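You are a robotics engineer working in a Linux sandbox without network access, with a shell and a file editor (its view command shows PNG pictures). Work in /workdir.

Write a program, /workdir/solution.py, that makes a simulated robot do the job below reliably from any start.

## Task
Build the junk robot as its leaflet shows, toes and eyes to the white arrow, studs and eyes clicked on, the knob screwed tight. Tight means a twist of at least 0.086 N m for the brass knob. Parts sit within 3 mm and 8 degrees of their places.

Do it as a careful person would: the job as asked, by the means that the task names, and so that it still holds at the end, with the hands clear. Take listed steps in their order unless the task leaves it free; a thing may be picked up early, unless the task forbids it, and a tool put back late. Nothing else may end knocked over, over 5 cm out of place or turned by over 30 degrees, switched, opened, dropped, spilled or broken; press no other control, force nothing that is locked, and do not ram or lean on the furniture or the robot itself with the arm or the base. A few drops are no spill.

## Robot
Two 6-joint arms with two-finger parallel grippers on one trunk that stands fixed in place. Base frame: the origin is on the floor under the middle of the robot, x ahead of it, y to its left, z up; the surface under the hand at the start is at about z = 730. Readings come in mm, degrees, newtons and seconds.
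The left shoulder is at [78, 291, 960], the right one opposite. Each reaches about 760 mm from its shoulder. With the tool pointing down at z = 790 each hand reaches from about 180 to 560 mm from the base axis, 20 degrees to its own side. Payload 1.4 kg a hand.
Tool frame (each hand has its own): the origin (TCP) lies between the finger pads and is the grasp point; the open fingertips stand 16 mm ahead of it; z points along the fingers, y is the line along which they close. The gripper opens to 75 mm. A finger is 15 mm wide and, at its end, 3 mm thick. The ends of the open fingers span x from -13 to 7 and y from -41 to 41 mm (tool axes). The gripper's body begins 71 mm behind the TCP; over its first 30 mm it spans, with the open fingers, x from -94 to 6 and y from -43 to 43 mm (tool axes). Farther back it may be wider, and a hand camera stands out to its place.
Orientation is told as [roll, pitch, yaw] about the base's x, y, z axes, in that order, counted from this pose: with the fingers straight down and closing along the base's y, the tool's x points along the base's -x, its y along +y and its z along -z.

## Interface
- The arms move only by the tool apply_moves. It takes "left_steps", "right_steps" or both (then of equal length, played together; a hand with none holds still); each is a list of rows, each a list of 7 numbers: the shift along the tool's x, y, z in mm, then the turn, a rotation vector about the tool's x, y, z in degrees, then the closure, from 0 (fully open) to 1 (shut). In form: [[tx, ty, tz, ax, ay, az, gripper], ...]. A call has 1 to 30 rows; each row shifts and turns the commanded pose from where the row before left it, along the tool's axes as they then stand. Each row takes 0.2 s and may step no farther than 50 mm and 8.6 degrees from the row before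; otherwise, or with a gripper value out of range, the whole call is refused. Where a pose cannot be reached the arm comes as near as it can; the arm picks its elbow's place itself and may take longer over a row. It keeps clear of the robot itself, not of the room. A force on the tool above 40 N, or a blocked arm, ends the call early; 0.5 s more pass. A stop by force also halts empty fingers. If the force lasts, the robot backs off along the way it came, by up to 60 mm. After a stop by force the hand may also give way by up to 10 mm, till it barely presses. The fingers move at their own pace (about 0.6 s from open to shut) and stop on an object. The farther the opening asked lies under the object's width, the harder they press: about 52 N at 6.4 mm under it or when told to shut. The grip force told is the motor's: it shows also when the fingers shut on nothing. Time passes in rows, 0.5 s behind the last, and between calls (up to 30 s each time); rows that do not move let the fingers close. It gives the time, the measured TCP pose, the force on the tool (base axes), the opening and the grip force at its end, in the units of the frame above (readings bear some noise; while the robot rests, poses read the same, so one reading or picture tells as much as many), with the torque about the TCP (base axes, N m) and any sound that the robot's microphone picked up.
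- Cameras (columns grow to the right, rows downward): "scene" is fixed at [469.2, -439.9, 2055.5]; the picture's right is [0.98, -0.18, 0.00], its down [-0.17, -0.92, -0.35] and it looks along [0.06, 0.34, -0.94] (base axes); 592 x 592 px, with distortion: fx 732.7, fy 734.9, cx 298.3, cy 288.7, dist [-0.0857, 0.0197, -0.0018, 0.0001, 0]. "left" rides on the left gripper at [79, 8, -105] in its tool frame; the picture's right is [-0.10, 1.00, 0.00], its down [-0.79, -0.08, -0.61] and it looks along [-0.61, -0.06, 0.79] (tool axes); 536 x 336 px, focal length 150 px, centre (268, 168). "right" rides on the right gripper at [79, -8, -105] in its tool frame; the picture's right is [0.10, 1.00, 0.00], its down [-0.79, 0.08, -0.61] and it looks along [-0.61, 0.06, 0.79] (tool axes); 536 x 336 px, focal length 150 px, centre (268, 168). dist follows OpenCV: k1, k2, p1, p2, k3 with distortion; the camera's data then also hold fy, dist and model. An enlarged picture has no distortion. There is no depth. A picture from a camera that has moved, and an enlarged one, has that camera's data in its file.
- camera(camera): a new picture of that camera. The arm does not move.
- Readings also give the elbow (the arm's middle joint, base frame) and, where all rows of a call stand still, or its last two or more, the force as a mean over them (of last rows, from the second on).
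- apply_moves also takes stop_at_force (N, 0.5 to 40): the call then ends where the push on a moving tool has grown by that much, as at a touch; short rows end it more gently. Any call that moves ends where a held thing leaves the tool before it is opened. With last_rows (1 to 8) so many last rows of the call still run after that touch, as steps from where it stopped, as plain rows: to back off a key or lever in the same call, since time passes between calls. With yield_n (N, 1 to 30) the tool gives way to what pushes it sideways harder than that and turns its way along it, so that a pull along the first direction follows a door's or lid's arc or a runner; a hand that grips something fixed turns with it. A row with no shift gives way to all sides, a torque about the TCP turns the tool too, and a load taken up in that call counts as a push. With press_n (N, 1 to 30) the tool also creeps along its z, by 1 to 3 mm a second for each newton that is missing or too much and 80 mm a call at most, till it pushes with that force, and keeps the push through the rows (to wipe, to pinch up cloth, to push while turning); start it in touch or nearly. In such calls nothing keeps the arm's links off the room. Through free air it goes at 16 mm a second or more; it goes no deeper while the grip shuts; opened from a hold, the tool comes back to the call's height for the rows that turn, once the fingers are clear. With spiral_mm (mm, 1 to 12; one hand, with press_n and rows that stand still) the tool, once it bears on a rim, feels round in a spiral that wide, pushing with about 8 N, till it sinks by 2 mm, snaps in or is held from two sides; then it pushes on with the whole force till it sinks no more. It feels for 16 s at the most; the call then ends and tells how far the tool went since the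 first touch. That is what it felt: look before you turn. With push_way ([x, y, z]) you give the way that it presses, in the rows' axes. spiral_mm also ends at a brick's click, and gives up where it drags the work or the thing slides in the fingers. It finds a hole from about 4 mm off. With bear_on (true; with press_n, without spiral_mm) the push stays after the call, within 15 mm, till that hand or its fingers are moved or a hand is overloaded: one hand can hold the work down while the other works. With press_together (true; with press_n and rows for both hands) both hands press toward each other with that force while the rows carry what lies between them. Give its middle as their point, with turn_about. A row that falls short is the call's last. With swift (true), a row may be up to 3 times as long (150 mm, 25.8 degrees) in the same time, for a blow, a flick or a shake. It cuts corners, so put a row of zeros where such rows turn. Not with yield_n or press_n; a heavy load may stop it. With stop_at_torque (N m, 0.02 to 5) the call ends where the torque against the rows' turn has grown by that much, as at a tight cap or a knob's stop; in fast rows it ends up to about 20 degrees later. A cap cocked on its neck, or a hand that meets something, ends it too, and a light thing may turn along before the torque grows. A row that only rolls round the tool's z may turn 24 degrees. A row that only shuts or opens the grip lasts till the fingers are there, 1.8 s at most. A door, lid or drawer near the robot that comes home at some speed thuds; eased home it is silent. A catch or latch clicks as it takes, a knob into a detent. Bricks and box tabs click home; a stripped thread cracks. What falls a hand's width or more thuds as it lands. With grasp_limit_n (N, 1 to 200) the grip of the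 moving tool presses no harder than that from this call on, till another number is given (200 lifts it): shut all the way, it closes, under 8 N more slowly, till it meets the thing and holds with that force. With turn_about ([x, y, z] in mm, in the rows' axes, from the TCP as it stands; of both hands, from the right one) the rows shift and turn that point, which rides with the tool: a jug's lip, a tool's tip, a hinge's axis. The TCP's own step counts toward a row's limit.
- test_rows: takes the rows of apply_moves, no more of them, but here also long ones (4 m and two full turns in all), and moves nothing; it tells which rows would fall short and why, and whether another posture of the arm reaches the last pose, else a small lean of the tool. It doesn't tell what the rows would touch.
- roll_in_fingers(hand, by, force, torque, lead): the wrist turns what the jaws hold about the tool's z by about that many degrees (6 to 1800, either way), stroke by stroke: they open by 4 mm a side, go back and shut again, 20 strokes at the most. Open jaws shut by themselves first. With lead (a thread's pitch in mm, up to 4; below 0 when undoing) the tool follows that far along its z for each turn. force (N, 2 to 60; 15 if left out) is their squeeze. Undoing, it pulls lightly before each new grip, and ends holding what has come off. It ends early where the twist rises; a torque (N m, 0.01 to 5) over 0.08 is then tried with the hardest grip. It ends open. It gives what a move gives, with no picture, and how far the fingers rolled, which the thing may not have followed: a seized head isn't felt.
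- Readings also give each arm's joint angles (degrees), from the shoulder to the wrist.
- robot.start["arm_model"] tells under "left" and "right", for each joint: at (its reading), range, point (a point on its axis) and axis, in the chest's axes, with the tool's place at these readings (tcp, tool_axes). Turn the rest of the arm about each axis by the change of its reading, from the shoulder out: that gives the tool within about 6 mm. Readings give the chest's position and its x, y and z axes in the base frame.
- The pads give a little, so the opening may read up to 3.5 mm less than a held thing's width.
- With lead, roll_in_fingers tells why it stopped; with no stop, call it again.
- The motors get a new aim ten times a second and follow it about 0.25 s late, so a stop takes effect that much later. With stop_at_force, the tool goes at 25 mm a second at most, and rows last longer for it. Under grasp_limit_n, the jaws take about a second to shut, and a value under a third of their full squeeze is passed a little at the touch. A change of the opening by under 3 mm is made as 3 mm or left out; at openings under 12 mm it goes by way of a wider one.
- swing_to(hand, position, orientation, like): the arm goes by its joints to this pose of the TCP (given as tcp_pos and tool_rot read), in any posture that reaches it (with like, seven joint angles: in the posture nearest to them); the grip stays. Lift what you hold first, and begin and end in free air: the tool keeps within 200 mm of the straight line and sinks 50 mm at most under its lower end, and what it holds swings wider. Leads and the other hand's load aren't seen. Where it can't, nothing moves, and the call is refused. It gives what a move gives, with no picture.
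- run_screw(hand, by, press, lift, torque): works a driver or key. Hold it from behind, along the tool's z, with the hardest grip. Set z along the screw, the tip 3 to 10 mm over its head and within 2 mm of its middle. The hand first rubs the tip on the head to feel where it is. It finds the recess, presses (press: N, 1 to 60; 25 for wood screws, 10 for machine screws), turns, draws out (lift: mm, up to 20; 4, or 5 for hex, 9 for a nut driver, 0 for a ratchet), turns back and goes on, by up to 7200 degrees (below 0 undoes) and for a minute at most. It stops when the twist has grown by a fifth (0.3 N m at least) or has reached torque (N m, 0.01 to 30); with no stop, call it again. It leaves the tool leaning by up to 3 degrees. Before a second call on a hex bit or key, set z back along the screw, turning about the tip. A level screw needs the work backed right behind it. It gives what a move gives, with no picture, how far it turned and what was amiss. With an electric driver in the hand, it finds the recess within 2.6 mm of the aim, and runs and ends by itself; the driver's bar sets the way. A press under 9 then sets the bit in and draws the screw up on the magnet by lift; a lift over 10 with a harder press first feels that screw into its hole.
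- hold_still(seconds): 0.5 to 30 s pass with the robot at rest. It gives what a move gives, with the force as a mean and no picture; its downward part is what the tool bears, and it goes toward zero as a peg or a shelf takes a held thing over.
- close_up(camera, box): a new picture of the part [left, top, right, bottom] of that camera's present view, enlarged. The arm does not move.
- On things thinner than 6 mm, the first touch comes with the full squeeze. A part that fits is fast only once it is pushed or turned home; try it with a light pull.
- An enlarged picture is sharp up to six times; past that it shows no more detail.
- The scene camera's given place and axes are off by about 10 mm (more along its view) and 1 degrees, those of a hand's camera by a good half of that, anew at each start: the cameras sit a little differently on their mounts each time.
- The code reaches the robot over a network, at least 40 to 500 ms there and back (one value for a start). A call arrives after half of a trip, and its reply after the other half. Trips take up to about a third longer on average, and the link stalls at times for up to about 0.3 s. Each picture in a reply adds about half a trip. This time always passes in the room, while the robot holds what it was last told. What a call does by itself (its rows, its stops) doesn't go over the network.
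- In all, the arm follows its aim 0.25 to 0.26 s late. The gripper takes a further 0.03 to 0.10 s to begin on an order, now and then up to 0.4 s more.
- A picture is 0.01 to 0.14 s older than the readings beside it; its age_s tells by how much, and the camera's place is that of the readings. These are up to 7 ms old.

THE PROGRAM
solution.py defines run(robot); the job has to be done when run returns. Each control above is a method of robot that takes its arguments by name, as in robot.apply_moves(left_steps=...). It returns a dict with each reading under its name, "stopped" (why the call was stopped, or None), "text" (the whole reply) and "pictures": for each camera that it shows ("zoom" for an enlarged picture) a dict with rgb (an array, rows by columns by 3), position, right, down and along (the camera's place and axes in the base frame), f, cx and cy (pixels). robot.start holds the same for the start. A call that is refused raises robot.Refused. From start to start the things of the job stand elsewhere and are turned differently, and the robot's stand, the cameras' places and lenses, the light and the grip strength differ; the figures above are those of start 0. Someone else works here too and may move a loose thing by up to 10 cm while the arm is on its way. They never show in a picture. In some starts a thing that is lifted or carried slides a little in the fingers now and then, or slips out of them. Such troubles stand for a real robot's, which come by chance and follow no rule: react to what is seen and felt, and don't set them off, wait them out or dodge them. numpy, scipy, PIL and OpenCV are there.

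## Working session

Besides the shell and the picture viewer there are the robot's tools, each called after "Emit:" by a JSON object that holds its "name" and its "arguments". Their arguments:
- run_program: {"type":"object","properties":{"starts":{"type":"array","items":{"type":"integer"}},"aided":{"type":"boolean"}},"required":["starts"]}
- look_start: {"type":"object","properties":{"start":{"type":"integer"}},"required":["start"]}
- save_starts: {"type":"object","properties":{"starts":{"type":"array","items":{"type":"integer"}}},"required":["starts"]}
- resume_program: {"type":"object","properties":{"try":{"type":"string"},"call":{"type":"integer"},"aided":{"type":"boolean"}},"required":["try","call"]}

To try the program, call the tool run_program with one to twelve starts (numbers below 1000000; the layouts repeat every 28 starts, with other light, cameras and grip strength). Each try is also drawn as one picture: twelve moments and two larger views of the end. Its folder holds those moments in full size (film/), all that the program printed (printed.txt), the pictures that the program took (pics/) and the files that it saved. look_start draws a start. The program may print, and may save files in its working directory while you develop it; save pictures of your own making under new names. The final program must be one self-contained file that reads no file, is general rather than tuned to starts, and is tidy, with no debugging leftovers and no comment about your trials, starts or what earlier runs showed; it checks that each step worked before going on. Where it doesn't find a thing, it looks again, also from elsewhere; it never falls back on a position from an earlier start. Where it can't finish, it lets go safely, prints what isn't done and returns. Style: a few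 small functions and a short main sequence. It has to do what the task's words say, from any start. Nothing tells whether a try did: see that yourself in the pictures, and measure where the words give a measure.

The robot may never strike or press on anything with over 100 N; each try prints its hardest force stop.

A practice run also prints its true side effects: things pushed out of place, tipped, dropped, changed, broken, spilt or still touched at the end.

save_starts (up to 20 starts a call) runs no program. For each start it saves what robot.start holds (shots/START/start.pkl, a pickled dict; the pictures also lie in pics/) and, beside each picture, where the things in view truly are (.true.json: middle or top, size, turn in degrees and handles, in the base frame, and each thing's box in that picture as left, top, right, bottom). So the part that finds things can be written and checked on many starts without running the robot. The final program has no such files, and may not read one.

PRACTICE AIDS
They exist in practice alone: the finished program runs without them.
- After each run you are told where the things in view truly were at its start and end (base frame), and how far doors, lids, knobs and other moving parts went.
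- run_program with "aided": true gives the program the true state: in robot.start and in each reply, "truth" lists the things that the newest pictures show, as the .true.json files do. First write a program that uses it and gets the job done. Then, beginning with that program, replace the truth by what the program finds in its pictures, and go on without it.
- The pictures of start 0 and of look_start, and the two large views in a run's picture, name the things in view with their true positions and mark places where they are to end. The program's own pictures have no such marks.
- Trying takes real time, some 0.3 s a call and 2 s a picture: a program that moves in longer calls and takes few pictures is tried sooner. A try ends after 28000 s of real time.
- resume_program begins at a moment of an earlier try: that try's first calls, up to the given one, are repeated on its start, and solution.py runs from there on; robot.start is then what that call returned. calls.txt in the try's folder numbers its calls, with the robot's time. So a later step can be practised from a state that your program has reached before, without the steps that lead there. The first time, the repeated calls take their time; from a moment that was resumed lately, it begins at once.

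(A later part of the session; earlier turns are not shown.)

```bash
cd /workdir/dev; cat src/6_arm.py
```

```text
# ---------------------------------------------------------------- the arms

LINKS = ((Z, (0, 0, 0)), (Y, (20, 0, 0)), (Y, (0, 0, 264)), (Y, (245, 0, 60)), (Z, (74, 0, 0)), (X, (0, 0, 0)))
FLANGE = pose(rot(Y * np.pi / 2), (166.35, 0, -44.05))
LOWEST = np.array([-100, -80, -54, -80, -81, -111]) * DEG
HIGHEST = np.array([100, 110, 79, 81, 81, 111]) * DEG
FRICTION = np.array([0.45, 1.4, 1.1, 1.0, 0.9, 0.75]) * DEG
STIFFNESS = np.array([75, 78, 80, 13, 13, 13]) * 1000.0
BREAKAWAY = np.array([0.7, 2.6, 2.1, 1.7, 1.3, 1.4]) * DEG


def frames(q):
    """The poses of an arm's links and, last, of its tool, seen from its shoulder."""
    chain = [np.eye(4)]
    for (axis, offset), turn in zip(LINKS, q):
        chain.append(chain[-1] @ pose(rot(axis * turn), offset))
    return chain[1:] + [chain[-1] @ FLANGE]


def joints(T):
    """The joint angles for one tool pose or many, seen from the shoulder; beyond the limits where out of reach."""
    def turned(a, b, by):
        return a * np.cos(by) + b * np.sin(by), b * np.cos(by) - a * np.sin(by)

    x, y, z, p = T[..., :3, :].T
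    wrist = p - 166.35 * z - 44.05 * x
    swing = heading(wrist)
    (zx, zy), (yx, yy) = turned(z[0], z[1], swing), turned(y[0], y[1], swing)
    pitch, aside = np.arctan2(-z[2], zx), np.pi / 2 - arccos(zy)
    yz, yx = turned(y[2], yx, pitch)
    out, up = np.hypot(*wrist[:2]) - 20 - 74 * np.cos(pitch), wrist[2] + 74 * np.sin(pitch)
    upper, fore, span = 264, np.hypot(245, 60), np.hypot(out, up)
    shoulder = np.arctan2(out, up) - arccos((upper ** 2 + span ** 2 - fore ** 2) / (2 * upper * span))
    elbow = np.arctan2(245, -60) - arccos((upper ** 2 + fore ** 2 - span ** 2) / (2 * upper * fore))
    return np.array([swing, shoulder, elbow, pitch - shoulder - elbow, aside, np.arctan2(yz, turned(yx, yy, aside)[1])]).T


def levers(q):
    """The lever in metres with which the hand's weight bears on each joint."""
    q, pitch = q.T, q[..., 1:4].sum(-1)
    wrist, none = (0.074 + 0.09 * np.cos(q[4])) * np.cos(pitch), 0 * pitch
    elbow = wrist / 2 + 0.252 * np.cos(q[1] + q[2] - 0.24)
    return np.array([none, elbow + 0.4 * np.sin(q[1]), elbow, wrist, -0.09 * np.sin(q[4]) * np.sin(pitch), none]).T


def leeway(q):
    """How far the joints are from their limits, and the wrist from the first joint's axis; below zero where q cannot be taken."""
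    upper, lower = q[..., 1], q[..., 1] + q[..., 2]
    ahead = 264 * np.sin(upper) + 245 * np.cos(lower) + 60 * np.sin(lower)
    return np.minimum(np.minimum(q - LOWEST, HIGHEST - q).min(-1), (ahead - 35) / 100)


def fingers(T, gap):
    return [Body(FINGER, T @ pose(np.diag([1, s, 1]), Y * s * gap / 2)) for s in (1, -1)]


class Camera(Body):
    def __init__(self, robot, name):
        self.robot, self.name, self.data = robot, name, robot.start["pictures"][name]
        axes = Rotation.from_matrix(np.array([self.data[k] for k in ("right", "down", "along")]).T)
        super().__init__(None, pose(axes.as_matrix(), self.data["position"]))
        self.size, self.gain = np.array(self.data["rgb"].shape[1::-1]), np.ones(3, np.float32)

    def pixels(self, points):
        c = apply(inv(self.T), points)
        u = c[..., :2] / np.maximum(c[..., 2:], 1)
        u = u * (1 + self.data.get("dist", [0])[0] * np.minimum(norm(u), 1)[..., None] ** 2)
        return u * self.data["f"] + [self.data["cx"], self.data["cy"]]

    def zoom(self, middle, half):
        half = self.size * np.clip(np.max(half / self.size), 1 / 12, 1 / 2)
        middle = np.clip(middle, half, self.size - half)
        corners = [int(round(v)) for v in (*(middle - half), *(middle + half))]
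        return View(self.robot.close_up(camera=self.name, box=corners)["pictures"]["zoom"], self)

    def view(self, centre, radius):
        """A picture of what lies within a radius of a point."""
        pixels = self.pixels(centre + radius * np.vstack([self.T[:3, :2].T, -self.T[:3, :2].T]))
        return self.zoom(pixels.mean(0), np.ptp(pixels, axis=0) / 2)


class Arm:
    """One arm: its readings, what it was told, and how its true pose differs from the one read."""

    def __init__(self, robot, side, crew):
        self.robot, self.side, self.crew, self.sign = robot, side, crew, 1 if side == "left" else -1
        self.shoulder, self.camera = np.array([60.0, 300 * self.sign, 960]), Camera(robot, side)
        self.errors, self.bias, self.sightings = np.zeros(21), np.zeros(6), []
        self.lead, self.breakaway = np.array([-FRICTION, FRICTION]), np.array([BREAKAWAY, BREAKAWAY])
        self.held, self.opening, self.clicks = None, 75.0, 0
        self.trunk, self.berth, self.mishaps = Body(TRUNK, np.eye(4)), 18, []
        self.mount = inv(shift(self.shoulder) @ self.pose_read(robot.start)) @ self.camera.T
        self.read(robot.start)
        self.told, self.aim = self.q, frames(self.q)[-1]

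    def pose_read(self, reply):
        R = Rotation.from_euler("xyz", reply[self.side + "_tool_rot"], degrees=True).as_matrix() @ DOWN
        return pose(R, reply[self.side + "_tcp_pos"] - self.shoulder)

    def read(self, reply):
        self.q, self.gap = joints(self.pose_read(reply)), reply[self.side + "_finger_gap"]
        self.force = np.array(reply[self.side + "_contact_force"])
        self.refresh()

    def refresh(self):
        self.camera.T = self.tool(self.q) @ self.mount

    @property
    def T(self):
        return self.camera.T @ inv(self.mount)

    @property
    def hold(self):
        """The pose of the held part in the tool's frame."""
        return self.mount @ self.held.local

    def believe_camera(self):
        """Take the camera's fitted pose as true for the postures near this one."""
        self.bias = self.bias + (self.solve(self.T) - self.q).clip(-0.1, 0.1)

    def links(self, q, errors=None):
        e = self.errors if errors is None else errors
        q = q + e[3:9] + (self.bias if errors is None else 0)
        chain = shift(self.shoulder + e[:3]) @ frames(q + e[9:15] * levers(q))
        chain[-1] = chain[-1] @ pose(rot(e[18:]), e[15:18])
        return chain

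    def tool(self, q):
        """Where the tool truly is when the joints read q."""
        return self.links(q)[-1]

    def solve(self, T):
        """What the joints read when the tool truly is at T."""
        e = self.errors
        q = joints(shift(-self.shoulder - e[:3]) @ T @ inv(pose(rot(e[18:]), e[15:18])))
        return q - e[9:15] * levers(q) - e[3:9] - self.bias

    def strain(self, T):
        """How unwelcome the posture for a tool pose is: near the joints' limits, or near one in which a step failed."""
        q = self.solve(T)
        spare, luck = leeway(q), sum(np.exp(-(norm(q - mishap) / 0.5) ** 2) for mishap in self.mishaps)
        cost = np.exp(-abs(spare) / (6 * DEG)) + 0.15 * q[..., 4] ** 2 + 0.045 * q[..., 5] ** 2 + 0.7 * luck
        return np.where(spare < 0, np.inf, cost)

    def hand(self, T, gap):
        return fingers(T, gap) + [Body(HAND, T), Body(STALK, T), Body(LENS, T @ self.mount)]

    def bodies(self, q=None, gap=None, laden=True):
        chain = self.links(self.q if q is None else q)
        load = [Body(self.held.shape, chain[-1] @ self.hold)] if self.held and laden else []
        return self.hand(chain[-1], gap or self.gap) + load + [Body(WRIST, chain[3]), Body(FOREARM, chain[2])]

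    def whole(self, q=None, laden=True):
        """All of the arm, with the berth that the other arm has to give it."""
        upper = Body(UPPER_ARM, self.links(self.q if q is None else q)[1])
        return [Body(b.shape, b.T, self.berth) for b in self.bodies(q, laden=laden) + [upper]]

    def call(self, control, **arguments):
        try:
            reply = getattr(self.robot, control)(**arguments)
        except self.robot.Refused as refusal:
            raise Trouble(refusal) from None
        for arm in self.crew:
            arm.read(reply)
        self.clicks += any(sound in str(reply.get("heard")) for sound in ("snap", "click"))
        return reply

    def resync(self):
        """Make the commanded pose known again: it becomes the pose read, as it does for both arms when a call is stopped."""
        q, T = self.q, frames(self.q)[-1]
        turn = Rotation.from_matrix(T[:3, :3] @ DOWN).as_euler("xyz", degrees=True)
        with suppress(Trouble):
            self.call("swing_to", hand=self.side, position=(T[:3, 3] + self.shoulder).tolist(), orientation=turn.tolist())
            self.told, self.aim = q, T

    def row(self, q):
        """The row that takes the commanded pose to a posture. Rows count to two decimals only."""
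        step = inv(self.aim) @ frames(q)[-1]
        row = np.r_[step[:3, 3], rotvec(step[:3, :3]) / DEG].round(2)
        self.told, self.aim = q, rigid(self.aim @ pose(rot(row[3:] * DEG), row[:3]))
        return [*row.tolist(), 1 - self.opening / 75]

    def play(self, commands, **options):
        """Send joint commands, one a row."""
        path = [self.told]
        for q in commands:
            x = twist(frames(path[-1])[-1], frames(q)[-1])
            path += list(np.linspace(path[-1], q, int(max(norm(x[:3]) / 47, norm(x[3:]) / DEG / 8.2)) + 2)[1:])
        for first in range(1, len(path), 30):
            reply = self.call("apply_moves", **{self.side + "_steps": [self.row(q) for q in path[first:first + 30]]}, **options)
            if reply["stopped"] or "short by" in reply["text"]:
                self.trunk.berth += 4 * ("robot's body" in reply["text"])
                for arm in self.crew:
                    arm.berth += 4 * ("other arm" in reply["text"])
                    arm.told, arm.aim = arm.q, frames(arm.q)[-1]
                raise Trouble(reply["stopped"]) if reply["stopped"] else Blocked(f"the {self.side} arm falls short")
        return reply

    def glide(self, way, pace=30.0, free=True):
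        """Go through joint waypoints at pace mm a row, leading each joint by its friction."""
        if leeway(np.array(way)).min() < min(leeway(self.q), 0) - 5 * DEG:
            raise Blocked(f"the {self.side} arm would pass its limits")
        path = [self.q]
        for q in np.clip(way, LOWEST - 3 * DEG, HIGHEST + 3 * DEG):
            d = abs(q - path[-1])
            lengths = [twist(frames(a)[-1], frames(a + (q - path[-1]) / 20)[-1]) for a in np.linspace(path[-1], q, 4)]
            rows = max(max(norm(t[:3]), norm(t[3:]) * 300) for t in lengths) * 20 / pace
            path += list(np.linspace(path[-1], q, int(max(rows, d.max() * 150 / pace)) + 2)[1:])
        path, sense, turned = np.array(path), np.zeros(6), self.q
        commands = []
        for n in range(1, len(path)):
            ahead = np.where(abs(path[n] - turned) > 0.1 * DEG, np.sign(path[n] - turned), 0)
            sense, turned = np.where(ahead, ahead, sense), np.where(ahead, path[n], turned)
            lead = self.lead.mean(0) + sense * np.ptp(self.lead, axis=0) / 2
            if n == 1 or abs(lead - (commands[-1] - path[n - 1])).max() > DEG:
                commands.append(path[n - 1] + (self.lead.mean(0) + lead) / 2)
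            commands.append(path[n] + lead)
        reply = self.play(commands + [commands[-1]] * 2 + [path[-1] + self.lead.mean(0)])
        if abs(path[-1] - self.q).max() > (5 if free else 14) * DEG:
            self.play([self.q] * 2)
            raise Trouble(f"the {self.side} arm has met something")
        if free:
            miss = np.clip(path[-1] - self.q, -0.6 * DEG, 0.6 * DEG)
            self.lead += 0.5 * miss * [sense < 0, sense > 0]
            self.lead = np.clip(self.lead * [[-1], [1]], 0.1 * FRICTION, 2.2 * FRICTION) * [[-1], [1]]
        return reply

    def go(self, T, pace, free=True):
        """Take the tool to a pose by the straight way."""
        x = twist(self.T, T)
        count = int(max(norm(x[:3]), norm(x[3:]) * 150) / 15) + 1
        return self.glide([self.solve(twisted(self.T, x * (n + 1) / count)) for n in range(count)], pace, free)

    def circle(self, centre, turn, pace, sink=0.0):
        """Swing the tool round the upright line through a point."""
        poses = [shift(-Z * sink) @ about(centre, Z * t) @ self.T for t in np.linspace(0, turn, int(abs(turn) * 4) + 2)]
        return self.glide([self.solve(T) for T in poses[1:]], pace, False)

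    def nudge(self, change):
        """Turn joints by a fraction of a degree, each with a short pulse past its friction."""
        before, side, sense = self.q, (change > 0).astype(int), np.sign(change)
        rest = before + self.lead.mean(0)
        self.play([rest + sense * self.breakaway[side, range(6)] + 2 * np.clip(change, -0.8 * DEG, 0.8 * DEG), rest + change])
        self.breakaway[side, range(6)] += np.clip(1.2 * sense * (change - (self.q - before)), -0.4 * DEG, 0.3 * DEG)
        self.breakaway = np.clip(self.breakaway, 0.4 * BREAKAWAY, 1.7 * BREAKAWAY)

    def sway(self, q, point):
        """How a point (in the tool's frame) moves with each joint."""
        chain = self.links(q)
        axes = [T[:3, :3] @ axis for T, (axis, _) in zip(chain, LINKS)]
        return np.cross(axes, apply(chain[-1], point) - chain[:-1, :3, 3])

    def stroke(self, q, point, way):
        """The one joint that moves a point most nearly that way: its turn for a mm, and the way it truly goes."""
        sway = self.sway(q, point)
        n = np.argmax(abs(sway @ way) / (norm(sway) + 25))
        sense = np.sign(sway[n] @ way)
        return np.eye(6)[n] * sense / norm(sway[n]), unit(sway[n]) * sense

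    def trim(self, goal, points, axis, across, along):
        """Nudge the tool until points (in the tool's frame) are where the goal has them, within the two tolerances."""
        W = ((EYE - np.outer(axis, axis)) / across + np.outer(axis, axis) / along) / np.sqrt(len(points))
        wrist, misses = [3, 4, 5][:1 + len(points)], []
        for n in range(14):
            miss = ((apply(goal, points) - apply(self.T, points)) @ W).ravel()
            misses.append(norm(miss))
            if misses[-1] < 1 or n > np.argmin(misses) + 5 or leeway(self.q) < -2.5 * DEG:
                break
            J, choices = np.hstack([self.sway(self.q, point) @ W for point in points]), []
            for used, price in ((wrist, 0), (wrist + [0], 0.3), (wrist + [1], 0.6), (wrist + [2], 0.6)):
                change = np.zeros(6)
                change[used] = np.linalg.solve(J[used] @ J[used].T + 200 * np.eye(len(used)), J[used] @ miss)
                choices.append((norm(change @ J - miss) ** 2 + 800 * change @ change + price, change))
            change = min(choices, key=lambda c: c[0])[1]
            self.nudge(change * (norm(J) * abs(change) > 0.4) / max(1, abs(change).max() / (1.5 * DEG)))
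        log("  trim" if misses[-1] < 1 else "  trim failed", n, np.linalg.solve(W, miss[:3]))

    def push(self, force, point, wiggle=0.0):
        """Press with a force at a point (in the tool's frame), circling with another across it; then ease off."""
        across = wiggle * unit(np.cross(force, X + Y + Z))
        held = [force + rot(unit(force) * n * np.pi / 3) @ across * min(0.4 + n / 8, 1) for n in range(14 if wiggle else 2)]
        forces = np.vstack([np.linspace(0, force, int(norm(force) / 2) + 2), held, np.outer([1, 0.7, 0.4, 0.1], force)])
        return self.play(self.q + self.lead.mean(0) + forces @ self.sway(self.q, point).T / STIFFNESS)

    def grip(self, opening, **options):
        self.opening = float(np.clip(opening, 0, 75))
        return self.play([self.told], **options)
```

```bash
cd /workdir/dev; cat src/7_cell.py; ls -la ../runs/033_start24 | head -30
```

```text
# ---------------------------------------------------------------- the workplace

OPEN = 16.0
FIRM = 200
TIGHT = 0.086
HOME = 1.8


class Part(Body):
    """One of the things of the job; it is sure once the pictures leave no doubt about how it lies."""

    def __init__(self, kind):
        super().__init__(kind, None)
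        self.regrips, self.sure = 0, False


class Cell:
    """The robot and what it knows of the things around it."""

    def __init__(self, robot):
        self.scene, self.arms = Camera(robot, "scene"), []
        self.parts = [Part(k) for k in (STAND, SHOE, SHOE, REEL, REEL, CHINA, CHINA, TIN, STUD, STUD, COG, LIMB, LIMB,
                                        COLLAR, HEAD, EYEBALL, EYEBALL, DOME, BLUE, KNOB)]
        self.stand, self.tin, self.head = (next(p for p in self.parts if p.shape is k) for k in (STAND, TIN, HEAD))
        self.arms += [Arm(robot, side, self.arms) for side in ("left", "right")]
        self.board, self.easel, self.fixed = None, None, []
        self.seats, self.phantoms, self.changed, self.patience = leaflet(self), [], False, 30

    def other(self, arm):
        return self.arms[arm is self.arms[0]]

    def resting(self, *but):
        return [p for p in self.parts if p.T is not None and p not in but and all(p is not a.held for a in self.arms)]

    def built(self, *but):
        return [p for p in self.resting(*but) if p.rides(self.stand)]

    def loose(self, *kinds):
        return [p for p in self.resting(self.stand) if not p.carrier and p.shape in (kinds or [p.shape])]

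    def obstacles(self, arm, *but):
        return [arm.trunk] + self.fixed + self.resting(*but)

    def screens(self):
        """All that may hide something from a camera."""
        bodies = [p for p in self.parts if p.T is not None] + [self.board, self.arms[0].trunk]
        for arm in self.arms:
            for body in arm.whole(laden=False):
                body.attach(arm.camera)
                bodies.append(body)
        return bodies


def margins(arm, q, obstacles):
    """An arm's clearance from things and, apart from that, from the robot itself with its wide berth."""
    gaps, wide = clearances(arm.bodies(q), obstacles, 15).min(0), np.array([b.berth > 15 for b in obstacles])
    return np.array([gaps[~wide].min(), gaps[wide].min()])


def way_is_free(arm, a, b, obstacles, slack):
    """Whether the straight way between two postures keeps clear; near its ends, slack will do."""
    length = abs(b - a) @ [450, 400, 350, 240, 170, 130]
    for t in RANDOM.permutation(np.linspace(0, 1, int(length / 28) + 3)[1:-1]):
        wanted = np.minimum(slack[0] + t * length / 15, slack[1] + (1 - t) * length / 15).clip(max=14)
        if (margins(arm, a + t * (b - a), obstacles) < wanted).any():
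            return False
    return True


def escape(arm, q, obstacles, legs=3):
    """Postures on a way from q out into the open, in a few straight legs."""
    def gaps_at(posture):
        return clearances(arm.bodies(posture), obstacles, OPEN)

    def want(gaps):
        return OPEN - gaps[:, ~wide].min() + max(8 - gaps[:, wide].min(), 0) / 2

    T, wide, start = arm.tool(q), np.array([b.berth > 15 for b in obstacles]), gaps_at(q)
    back, trials = -T[:3, 2], [(want(start) + 2, [q])]
    along = (T @ arm.hold)[:3, 2] if arm.held else T[:3, 0] * np.sign(T[2, 0])
    aside = unit(np.cross(Z, T[:3, 3] - arm.shoulder))
    ways = [back, Z, back + Z, back * [1, 1, 0.1], along, along + back, back - along, aside, -aside, X, X + Z]
    for way in unit(np.array(ways)) if legs and want(start) > 0 else ():
        path, gaps, least, harm = [q], start, start, 0
        while want(gaps) > 0 and len(path) < 14 and harm + 0.3 * len(path) < min(cost for cost, _ in trials):
            path = path + [arm.solve(shift(way * 10 * len(path)) @ T)]
            if leeway(path[-1]) < min(leeway(q), -DEG):
                break
            gaps = gaps_at(path[-1])
            least = np.minimum(least, gaps)
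            harm = 5 * (np.minimum(start, np.where(wide, 2, 6)) - least).max(initial=0)
            trials += [(want(gaps) + 0.3 * len(path) + harm, path)] * int(want(gaps) < want(start))
    path = min(trials, key=lambda t: t[0])[1]
    return path + escape(arm, path[-1], obstacles, legs - 1)[1:] if len(path) > 1 else path


def step_aside(arm, q, attempt):
    """A posture near q: at first one straight above it, later also one drawn in or shifted at random."""
    choice = RANDOM.integers(3) * (attempt > 7)
    if choice == 1:
        drawn_in = np.r_[q[0], RANDOM.uniform([-60, -10, 0], [0, 40, 60]) * DEG, q[4:] * RANDOM.uniform(0.5, 1)]
        return q + RANDOM.uniform(0.1, 1) * (drawn_in - q)
    way = RANDOM.normal(0, 45, 3) if choice else Z * RANDOM.uniform(20, min(50 + 25 * attempt, 240))
    return arm.solve(shift(way) @ arm.tool(q))


def route(arm, start, goal, obstacles):
    """Joint waypoints from one posture to another around the obstacles, or None. Ways grow from both ends until they meet."""
    def branch(path):
        return path, margins(arm, path[-1], obstacles) - 2

    def joins(a, b):
        return way_is_free(arm, a[0][-1], b[0][-1], obstacles, (a[1], b[1]))

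    trees = [branch([start])], [branch([goal])]
    if joins(trees[0][0], trees[1][0]):
        return [goal]
    for attempt in range(500):
        own, other = trees[attempt % 2], trees[1 - attempt % 2]
        parent = own[RANDOM.integers(len(own)) * (attempt > 20)]
        new = branch(parent[0] + [step_aside(arm, parent[0][-1], attempt)])
        if leeway(new[0][-1]) > 0 and (new[1] >= np.minimum(12, parent[1])).all() and joins(parent, new):
            own.append(new)
            for partner in other[:1] + other[1:][-2:]:
                if joins(new, partner):
                    return (new[0] + partner[0][::-1])[::1 - attempt % 2 * 2][1:]
    return None


def move(cell, arm, goal):
    """Take an arm to a posture, round all that is in its way."""
    if goal is arm.q:
        return
    other, way = cell.other(arm).whole(), None
    obstacles = cell.obstacles(arm) + other
    if clearance(arm.whole(goal), other) > -15:
        out, home = escape(arm, arm.q, obstacles), escape(arm, goal, obstacles)[::-1]
        way = route(arm, out[-1], home[0], obstacles)
    if way is None:
        raise Blocked(f"no free way for the {arm.side} arm")
    arm.bias = arm.bias * np.exp(-(norm(goal - arm.q) / 0.5) ** 2)
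    for leg, pace in ((out[1:], 10), (way, 25 if arm.held else 33), (home[1:], 10)):
        if leg:
            arm.glide(leg, pace)


def travel(cell, arm, goal):
    """Take an arm to a posture; the other arm makes room where it has to."""
    try:
        move(cell, arm, goal)
    except Blocked:
        move(cell, cell.other(arm), folded(cell, cell.other(arm)))
        move(cell, arm, goal)


def set_fingers(cell, arm, opening):
    """Open or shut the empty fingers, in a place where they meet nothing on their way."""
    for attempt in range(200 * (abs(opening - arm.opening) > 1)):
        q, obstacles = step_aside(arm, arm.q, attempt) if attempt else arm.q, cell.obstacles(arm)
        sweep = [finger for gap in np.linspace(arm.gap, opening, 6) for finger in fingers(arm.tool(q), gap)]
        if clearance(sweep, obstacles[1:]) > 10 and (not attempt or leeway(q) > 0 and clearance(arm.bodies(q), obstacles) > 10):
            travel(cell, arm, q)
            return arm.grip(opening)
    if abs(opening - arm.opening) > 1:
        raise Blocked(f"no room for the {arm.side} fingers")


def folded(cell, arm):
    """The posture in which an arm is at its side, out of the scene camera's view of the board."""
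    postures = [np.array([swing * arm.sign, -25, 25, 70, 0, 0]) * DEG for swing in range(75, 0, -15)]
    return next((q for q in postures if clearance(arm.bodies(q), [arm.trunk] + cell.fixed) > 10), postures[-1])


def park(cell, *arms):
    for arm in arms or cell.arms:
        if abs(folded(cell, arm) - arm.q).max() > 3 * DEG:
            travel(cell, arm, folded(cell, arm))


def aiming(arm, target, distance, bearing, lean, dip=0.0):
    """The posture whose camera looks at a target from a distance, the tool leaning toward a bearing."""
    R = rot(Z * bearing) @ rot(-Y * lean) @ DOWN
    sight = R @ rot(Y * dip) @ arm.mount[:3, 2]
    return arm.solve(pose(R, target - distance * sight - R @ arm.mount[:3, 3]))


def measure_mount(arm):
    """Find where a hand's camera truly sits, from its pictures of the fingers."""
    def attempt(_):
        return [fit([view], pair, {lens: doubt * spread(1, 0.09)}, [Body(HAND, shift(Z * 2))], reaches).min()
                for (view, pair), doubt, reaches in zip(shots, (6, 2), ((70, 20, 8, 3), (20, 8, 4, 3)))][-1]

    lens, shots = Body(None, arm.mount), []
    lens.gain = arm.camera.gain
    for opening in (25, 70):
        arm.grip(opening)
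        shots.append((arm.camera.view(apply(arm.T, [0, 0, 4]), 36), fingers(np.eye(4), arm.gap)))
        shots[-1][0].camera = lens
    keep_best([lens], attempt, range(5))
    arm.mount = lens.T
    arm.refresh()


def learn_errors(arm):
    """Fit the arm's error model to the places where its camera was found."""
    scale = np.r_[25, 25, 3, [3 * DEG] * 6, np.array([0.01, 2, 3, 6, 6, 0.01]) * DEG, spread(1, 0.4)]

    def misses(x):
        return np.array([twist(arm.links(q, x * scale)[-1] @ arm.mount, T) / spread(1, 0.23) for q, T in arm.sightings])

    x = arm.errors / scale
    for _ in range(4):
        now = misses(x)
        trust = 1 / np.sqrt(1 + (norm(now) / max(2 * np.median(norm(now)), 3)) ** 4)[:, None]
        J = np.array([((misses(x + 1e-3 * e) - now) * trust).ravel() / 1e-3 for e in np.eye(len(x))])
        x = x - np.linalg.solve(J @ J.T + np.eye(len(x)), J @ (now * trust).ravel() + x)
    arm.errors, arm.bias = x * scale, np.zeros(6)
    arm.refresh()


def calibrate(cell, arm):
    """Look at the board from many sides and learn how the arm's readings are off."""
    def sighting(doubt):
        reach, free = int(view.f * doubt / 60) + 7, {arm.camera: doubt * spread(1, 0.17)}
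        return np.sort(fit([view], marks, free, cell.screens(), (reach, reach // 3, 4, 3)))[-6:].mean()

    marks, wanted = [cell.board] + cell.resting(), 12
    park(cell, cell.other(arm))
    for _ in range(2000):
        known = len(arm.sightings)
        target = apply(cell.board.T, RANDOM.uniform([-130, -80, 0], [130, 80, 0]))
        bearing = heading(target - arm.shoulder) + (known > 1) * RANDOM.uniform(0.2, 1.3) * (-1) ** (known // 3)
        q = aiming(arm, target, RANDOM.uniform(220, 420), bearing, RANDOM.uniform(-15, 25 + 40 * (known > 2)) * DEG,
                   RANDOM.uniform(15, 35) * DEG)
        berth = 70 if known < 3 else 35
        if leeway(q) < 2 * DEG or clearance(arm.bodies(q), cell.obstacles(arm), berth) < berth:
            continue
        travel(cell, arm, q)
        view = arm.camera.view(target, 170)
        if known < 2:
            balance(cell, view)
        if keep_best([arm.camera], sighting, [16 if known == 0 else 6 if known < 4 else 3] * 4, 0.6) > 0.5:
            arm.sightings.append((arm.q, arm.camera.T))
            learn_errors(arm)
            arm.trunk.T = about(arm.shoulder, Z * arm.errors[3] / 2) @ shift(arm.errors[:3])
        if len(arm.sightings) == wanted:
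            log(arm.errors[:3], arm.errors[3:15] / DEG, arm.errors[15:18], arm.errors[18:] / DEG)
            return
    raise Trouble(f"the {arm.side} camera does not find the board")


def snap(*a):
    pass


def log(*a):
    print(*[np.round(x, 2) if isinstance(x, (float, np.ndarray)) else x for x in a], flush=True)
total 64
drwxr-xr-x  4 agent agent  4096 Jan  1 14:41 .
drwxr-xr-x 79 agent agent  4096 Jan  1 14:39 ..
drwxr-xr-x  2 agent agent 20480 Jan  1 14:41 ov
drwxr-xr-x  2 agent agent 32768 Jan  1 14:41 st
```

```bash
cd /workdir/dev; cat src/9b_skill.py
```

```text
# ---------------------------------------------------------------- handling parts

SLIPS = [(), (-3, 0), (3, 0), (-7, 0), (7, 0), (0, -12), (0, 12), (0, -24), (0, 24)]


def locate_hand(cell, arm, point):
    """Correct an arm's pose, and that of the work, on what its camera sees around a point."""
    view, marks = arm.camera.view(point, 130), [cell.board] + cell.resting()
    play = {part: doubt for part, doubt in ((cell.stand, flat(0.5, 1)), (cell.head, flat(0.01, 3))) if part in cell.built()}
    fit([view], marks, {arm.camera: spread(1.2, 0.3)} | play, cell.screens(), (8, 4, 3))
    arm.believe_camera()
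    snap("hand", cell, [view], marks)
    notice_changes(cell, view)


def look_at(cell, point, radius, part=None, earlier=()):
    """A picture of a place by the hand that sees it best, from another side than an earlier one. Its camera is a copy."""
    loose, screens = not (part and part.carrier), cell.resting(part) + [cell.board]
    across = point - earlier[0].camera.T[:3, 3] if earlier else 0 * Z if loose else part.T[:3, 2]
    choices = [(*viewpoint(cell, arm, point, across, screens + other.bodies(), other.whole(), loose), arm)
               for arm, other in (cell.arms, cell.arms[::-1])]
    _, q, arm = max(choices, key=lambda c: c[0])
    if q is None:
        raise Blocked("a part lies where no hand can look at it")
    travel(cell, arm, q)
    locate_hand(cell, arm, point)
    view = arm.camera.view(point, radius)
    view.camera = copy(view.camera)
    return view


def identify(cell, views, guess):
    """The score and the posed kind of part that best explain what two pictures show where a guess lies."""
    def refined(body):
        second = copy(views[1])
        second.camera = copy(second.camera)
        for doubt, reaches in ((1, (30, 10, 5)), (0.5, (8, 4, 3))):
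            free = {body: doubt * spread(2, 120 / body.shape.radius), second.camera: doubt * spread(0.7, 0.1)}
            score = fit([views[0], second], [body], free, screens, reaches)[0]
        return score * (0.6 + 0.4 * colour_match([views[0], second], body, screens)), body

    screens = cell.resting() + [cell.board]
    alike = [k for k in dict.fromkeys(p.shape for p in cell.parts if not p.carrier) if 0.6 < k.radius / guess.shape.radius < 1.6]
    rivals = [body for _, body in proposals(cell, views[0], alike, screens)
              if overlap(body, guess) or body.shape is guess.shape and norm(body.centre - guess.centre) < 25]
    trials = [refined(body) for body in rivals + [copy(guess)]]
    for attempt in range(50):
        trials.sort(key=lambda t: -t[0])
        if trials[0][0] > 0.7 - 0.006 * attempt:
            break
        body = copy(trials[RANDOM.integers(min(3, len(trials)))][1])
        flip = [0 * X, X, Y, Z][attempt % 4] * np.pi
        body.T = body.T @ about(body.shape.centre, flip) @ about(body.shape.centre, RANDOM.normal(0, 0.25, 3))
        trials.append(refined(body))
    log("  tried", attempt, [(b.shape.name[-4:], round(float(s), 2), int(angle(b.T[:3, 2], Z) / DEG)) for s, b in trials[:12:2]])
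    return max(trials, key=lambda t: t[0])


def examine(cell, part):
    """Look at a part from two sides to settle how it lies, and whether it is what it was taken for."""
    guess, views = Body(part.shape, part.T), []
    for _ in range(2):
        part.T = guess.T
        views.append(look_at(cell, guess.centre, 1.3 * part.shape.radius + 14, part, views))
    part.T = None
    score, body = identify(cell, views, guess)
    log("examined", part.shape.name, score, body.centre, body.centre - guess.centre)
    snap("exam", cell, views, [body])
    if score < 0.28 or body.shape is not part.shape:
        cell.phantoms.append(guess)
    if score >= 0.28:
        turn_right_way(views, body, cell.resting())
        part = min((p for p in [part, *cell.parts] if p.shape is body.shape and not p.carrier), key=lambda p: (p.T is not None, p.sure))
        part.T, part.sure = levelled(cell, body), True


def levelled(cell, body):
    """A body's pose, laid flat on the ground if it is nearly so."""
    up = body.T[:3, 2] * np.sign(body.T[2, 2])
    T = about(body.centre, np.cross(up, Z)) @ body.T
    points = apply(T, body.shape.corners)
    drop = (ground(cell, points) - points[:, 2]).max()
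    return shift(Z * drop) @ T if angle(up, Z) < 3.5 * DEG and abs(drop) < 4 else body.T


def look_round(cell, wanted):
    """Bring what is known of the loose parts up to date, searching with the hands while a wanted kind is missing."""
    park(cell)
    view, cell.phantoms = survey(cell), []
    notice_changes(cell, view)
    spots = [[x, y, 0] for y in (-110, 70, -200) for x in (-240, -80, 80, 240)]
    for spot in apply(cell.board.T, spots + RANDOM.uniform(-30, 30, (12, 3)) * [1, 1, 0]):
        for _ in range(4):
            recognise(cell, view)
            for part in cell.loose():
                if part.T is not None and not part.sure:
                    with suppress(Blocked):
                        examine(cell, part)
        cell.changed = False
        if not any(p.T is None and p.shape in wanted for p in cell.parts):
            return
        view = look_at(cell, spot, 110)


def measure(cell, arm, part, doubt):
    """Correct a resting part's pose, and the hand's own, on the hand's picture of it."""
    if part.T is None:
        raise Trouble(f"the {part.shape.name} has been moved")
    before, turn, bodies = part.T, doubt * min(50 / part.shape.radius, 2), [part]
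    free = {part: flat(doubt, turn) if abs(part.T[2, 2]) > 0.9999 else spread(doubt, turn), arm.camera: spread(0.5, 0.15)}
    if part.carrier:
        free = {part: spread_in(part.T, [0.1, 0.1, 0.7], [0.1, 0.1, 0.01 if part.shape.plain else turn]),
                arm.camera: spread(1.2, 0.3)}
    if part.rides(cell.stand):
        bodies += cell.built(part)
    view = arm.camera.view(part.centre + 40 * Z * (part is cell.stand), part.shape.radius + 10 + 15 * (len(bodies) > 1))
    score = fit([view], bodies, free, cell.screens(), (int(doubt * min(14, 500 / part.shape.radius)) + 4, 6, 3))[0]
    arm.believe_camera()
    log("  sees", score, colour_match([view], part, cell.screens()), twist(before, part.T) / spread(1, 1))
    snap("see", cell, [view], bodies)
    if score < 0.26:
        part.T, part.sure = before, False
        raise Trouble(f"the {part.shape.name} does not lie as expected")
    if part in cell.loose() and turn_right_way([view], part, cell.screens()):
        raise Trouble(f"the {part.shape.name} lies the other way round")


def reach_for(cell, grip, part):
    """Bring the open fingers round a part."""
    arm = grip.arm
    spare = next((s for s in (24, 18) if room(cell, grip, part.T, None, s + 4) > 1), 12)
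    set_fingers(cell, arm, min(grip.width + spare, 75))
    travel(cell, arm, arm.solve(shift(Z * 25) @ part.T @ grip.local))
    locate_hand(cell, arm, part.centre)
    for height, doubt in ((7, 2.0), (0, 0.7)):
        measure(cell, arm, part, doubt)
        arm.go(shift(Z * height) @ part.T @ grip.local, 10, free=height > 0)
    arm.trim(part.T @ grip.local, [Z * 12], Z, 1.2, 0.9)


def pick(cell, grip, part):
    """Take hold of a part."""
    arm = grip.arm
    reach_for(cell, grip, part)
    arm.grip(0, grasp_limit_n=FIRM)
    log("  gap", arm.gap, grip.width, arm.force)
    if abs(arm.gap - grip.width) > 4.5:
        raise Trouble(f"the {part.shape.name} is not between the fingers")
    arm.held, arm.clicks = part, 0
    part.attach(arm.camera)
    part.T = shift(-arm.T[:3, 1] * (arm.hold @ grip.local)[1, 3]) @ part.T


def check_hold(cell, arm):
    """Measure how the part sits in the fingers."""
    def attempt(slip):
        part.T, doubt = slipped(arm, *slip), 2 if slip else 1
        score = fit([view], [part], {part: slipping(arm, doubt)}, cell.screens(), (20 * doubt, 8 * doubt, 6, 3))[0]
        return score - norm(np.array(slip)) / 400

    part, before = arm.held, arm.held.local
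    view = arm.camera.view(part.centre, part.shape.radius + 10)
    score = keep_best([part], attempt, SLIPS, 0.5)
    log("  hold", score, twist(arm.mount @ before, arm.hold) / spread(1, 1))
    snap("hold", cell, [view], [part])
    if score < 0.25 or arm.gap < 2:
        part.local = before
        raise Trouble(f"the {part.shape.name} has slipped")


def slipped(arm, depth=0, swing=0):
    """The held part's pose had it moved as the hand's own camera hardly shows: along its sight, or round between the pads."""
    T = about(apply(arm.T, 11 * Z), arm.T[:3, 1] * swing * DEG) @ arm.held.T
    return shift(depth * unit(T[:3, 3] - arm.camera.T[:3, 3])) @ T


def slipping(arm, doubt):
    """The spread of a held part's pose: between the pads it slides and swings more easily than across them."""
    return spread_in(arm.T, [1.5, 0.7, 1.5], np.array([2, 3, 2]) * min(1, 40 / arm.held.shape.radius)) * doubt ** 2


def lift(cell, grip, part):
    log("take", part.shape.name, grip.arm.side, "lean", angle(grip.local[:3, 2], -Z) / DEG * np.sign(-grip.local[2, 0]), part.centre)
    pick(cell, grip, part)
    grip.arm.go(shift(Z * 25) @ grip.arm.T, 12)
    check_hold(cell, grip.arm)
    grip.local = inv(grip.arm.hold)


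def let_go(cell, arm, carrier=None):
    """Open the fingers as far as there is room."""
    part, gap = arm.held, arm.gap
    part.attach(carrier)
    arm.held = None
    if part is cell.stand:
        part.T = pose(rot(Z * heading(part.T[:, 0])), [*part.T[:2, 3], cell.board.T[2, 3]])
    arm.grip(next((gap + s for s in (18, 12) if clearance(fingers(arm.T, gap + s + 3), cell.resting(part)) > 0), gap + 8))


def withdraw(cell, arm):
    """Draw a hand back into the open."""
    way = escape(arm, arm.q, cell.obstacles(arm) + cell.other(arm).whole())[1:]
    if way:
        arm.glide(way, 10)


def lay_down(cell, arm, T):
    part = arm.held
    travel(cell, arm, arm.solve(shift(Z * 18) @ T @ inv(arm.hold)))
    locate_hand(cell, arm, part.centre)
    with suppress(Trouble):
        check_hold(cell, arm)
    arm.go(shift(-Z) @ T @ inv(arm.hold), 7, free=False)
    log("  laid", twist(T, part.T) / spread(1, 1), arm.force)
    let_go(cell, arm)
    part.T, part.regrips = shift((part.centre - apply(T, part.shape.centre)) * [1, 1, 0]) @ T, part.regrips + 1
    withdraw(cell, arm)
    if abs(T[2, 2]) > 0.9999:
        measure(cell, arm, part, 2.0)
    else:
        part.sure, cell.changed = False, True


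def hover(cell, arm, part, T, gap):
    """Bring the fingertips to just over a pose in which they are at a part. Returns that pose, newly measured."""
    set_fingers(cell, arm, gap)
    travel(cell, arm, arm.solve(shift(Z * 22) @ T))
    before = part.centre
    locate_hand(cell, arm, part.centre)
    measure(cell, arm, part, 2.0)
    T = shift(part.centre - before) @ T
    arm.go(shift(Z * 9) @ T, 8)
    if part.carrier:
        with suppress(Trouble):
            measure(cell, arm, part, 1.0)
    arm.trim(shift(Z * 9) @ T, [Z * 16], Z, 1.2, 6)
    return T


def drag(cell, part, arm, start, pull):
    """Rake a part along with the fingertips, then look where it has got to."""
    log("drag", part.shape.name, arm.side, start[:3, 3], pull, arm.solve(start) / DEG)
    start = shift(Z * -10) @ hover(cell, arm, part, start, rake_gap(part))
    arm.go(start, 8, free=False)
    arm.glide([arm.solve(shift(step) @ start) for step in np.linspace(0, pull, 6)], 8, False)
    arm.go(shift(Z * 45) @ arm.T, 12)
    part.T = None
    look_round(cell, [part.shape])


def move_aside(cell, part):
    """Pick a part up and lay it down in easy reach, upright or else as it lies. Returns whether that can be done."""
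    holds = free_grips(cell, part, 12)
    for rests in (None, [part.T[:3, :3]]) if holds else ():
        grip, place = way_aside(cell, part, holds, rests)
        if grip:
            lift(cell, grip, part)
            lay_down(cell, grip.arm, place)
            return True
    return False


def bring_near(cell, part):
    """Do one thing that makes a part easier to take: move it, drag it, or clear a neighbour away."""
    if part.regrips < 6 and move_aside(cell, part):
        return
    if way := best_drag(cell, part):
        return drag(cell, part, *way)
    neighbours = sorted(cell.loose(), key=lambda p: norm(p.centre - part.centre) - p.shape.radius)
    if not any(move_aside(cell, p) for p in neighbours[:4] if p is not part and p.sure and p.regrips < 3):
        raise Trouble(f"the {part.shape.name} is out of reach")


def gather(cell):
    """Bring near those parts that would be out of reach behind the finished robot."""
    for _ in range(10):
        cell.fixed.append(Body(TOWER, cell.stand.T))
        hidden = [p for p in cell.loose() if p is not cell.tin and p.sure and len(free_grips(cell, p, 2)) < 2]
        cell.fixed.pop()
        if not hidden:
            return
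        bring_near(cell, min(hidden, key=lambda p: (not free_grips(cell, p, 1), awkwardness(cell, p, p.T))))


def turn_stand(cell, wanted):
    """Slide the stand round on the spot, by the lid of the tin."""
    stand = cell.stand
    for _ in range(6):
        grip, turn = turning_grip(cell, stand, wanted) if abs(wanted) > 7 * DEG else (None, 0)
        if grip is None:
            return
        log("turn stand", grip.arm.side, turn / DEG, wanted / DEG)
        pick(cell, grip, stand)
        arm, start = grip.arm, stand.T
        arm.circle(start[:3, 3], turn, 12)
        let_go(cell, arm)
        measure(cell, arm, stand, 2.5)
        withdraw(cell, arm)
        wanted -= turn + wrap(heading(stand.T[:, 0]) - heading(start[:, 0]) - turn)
    raise Trouble("the stand does not turn")
```

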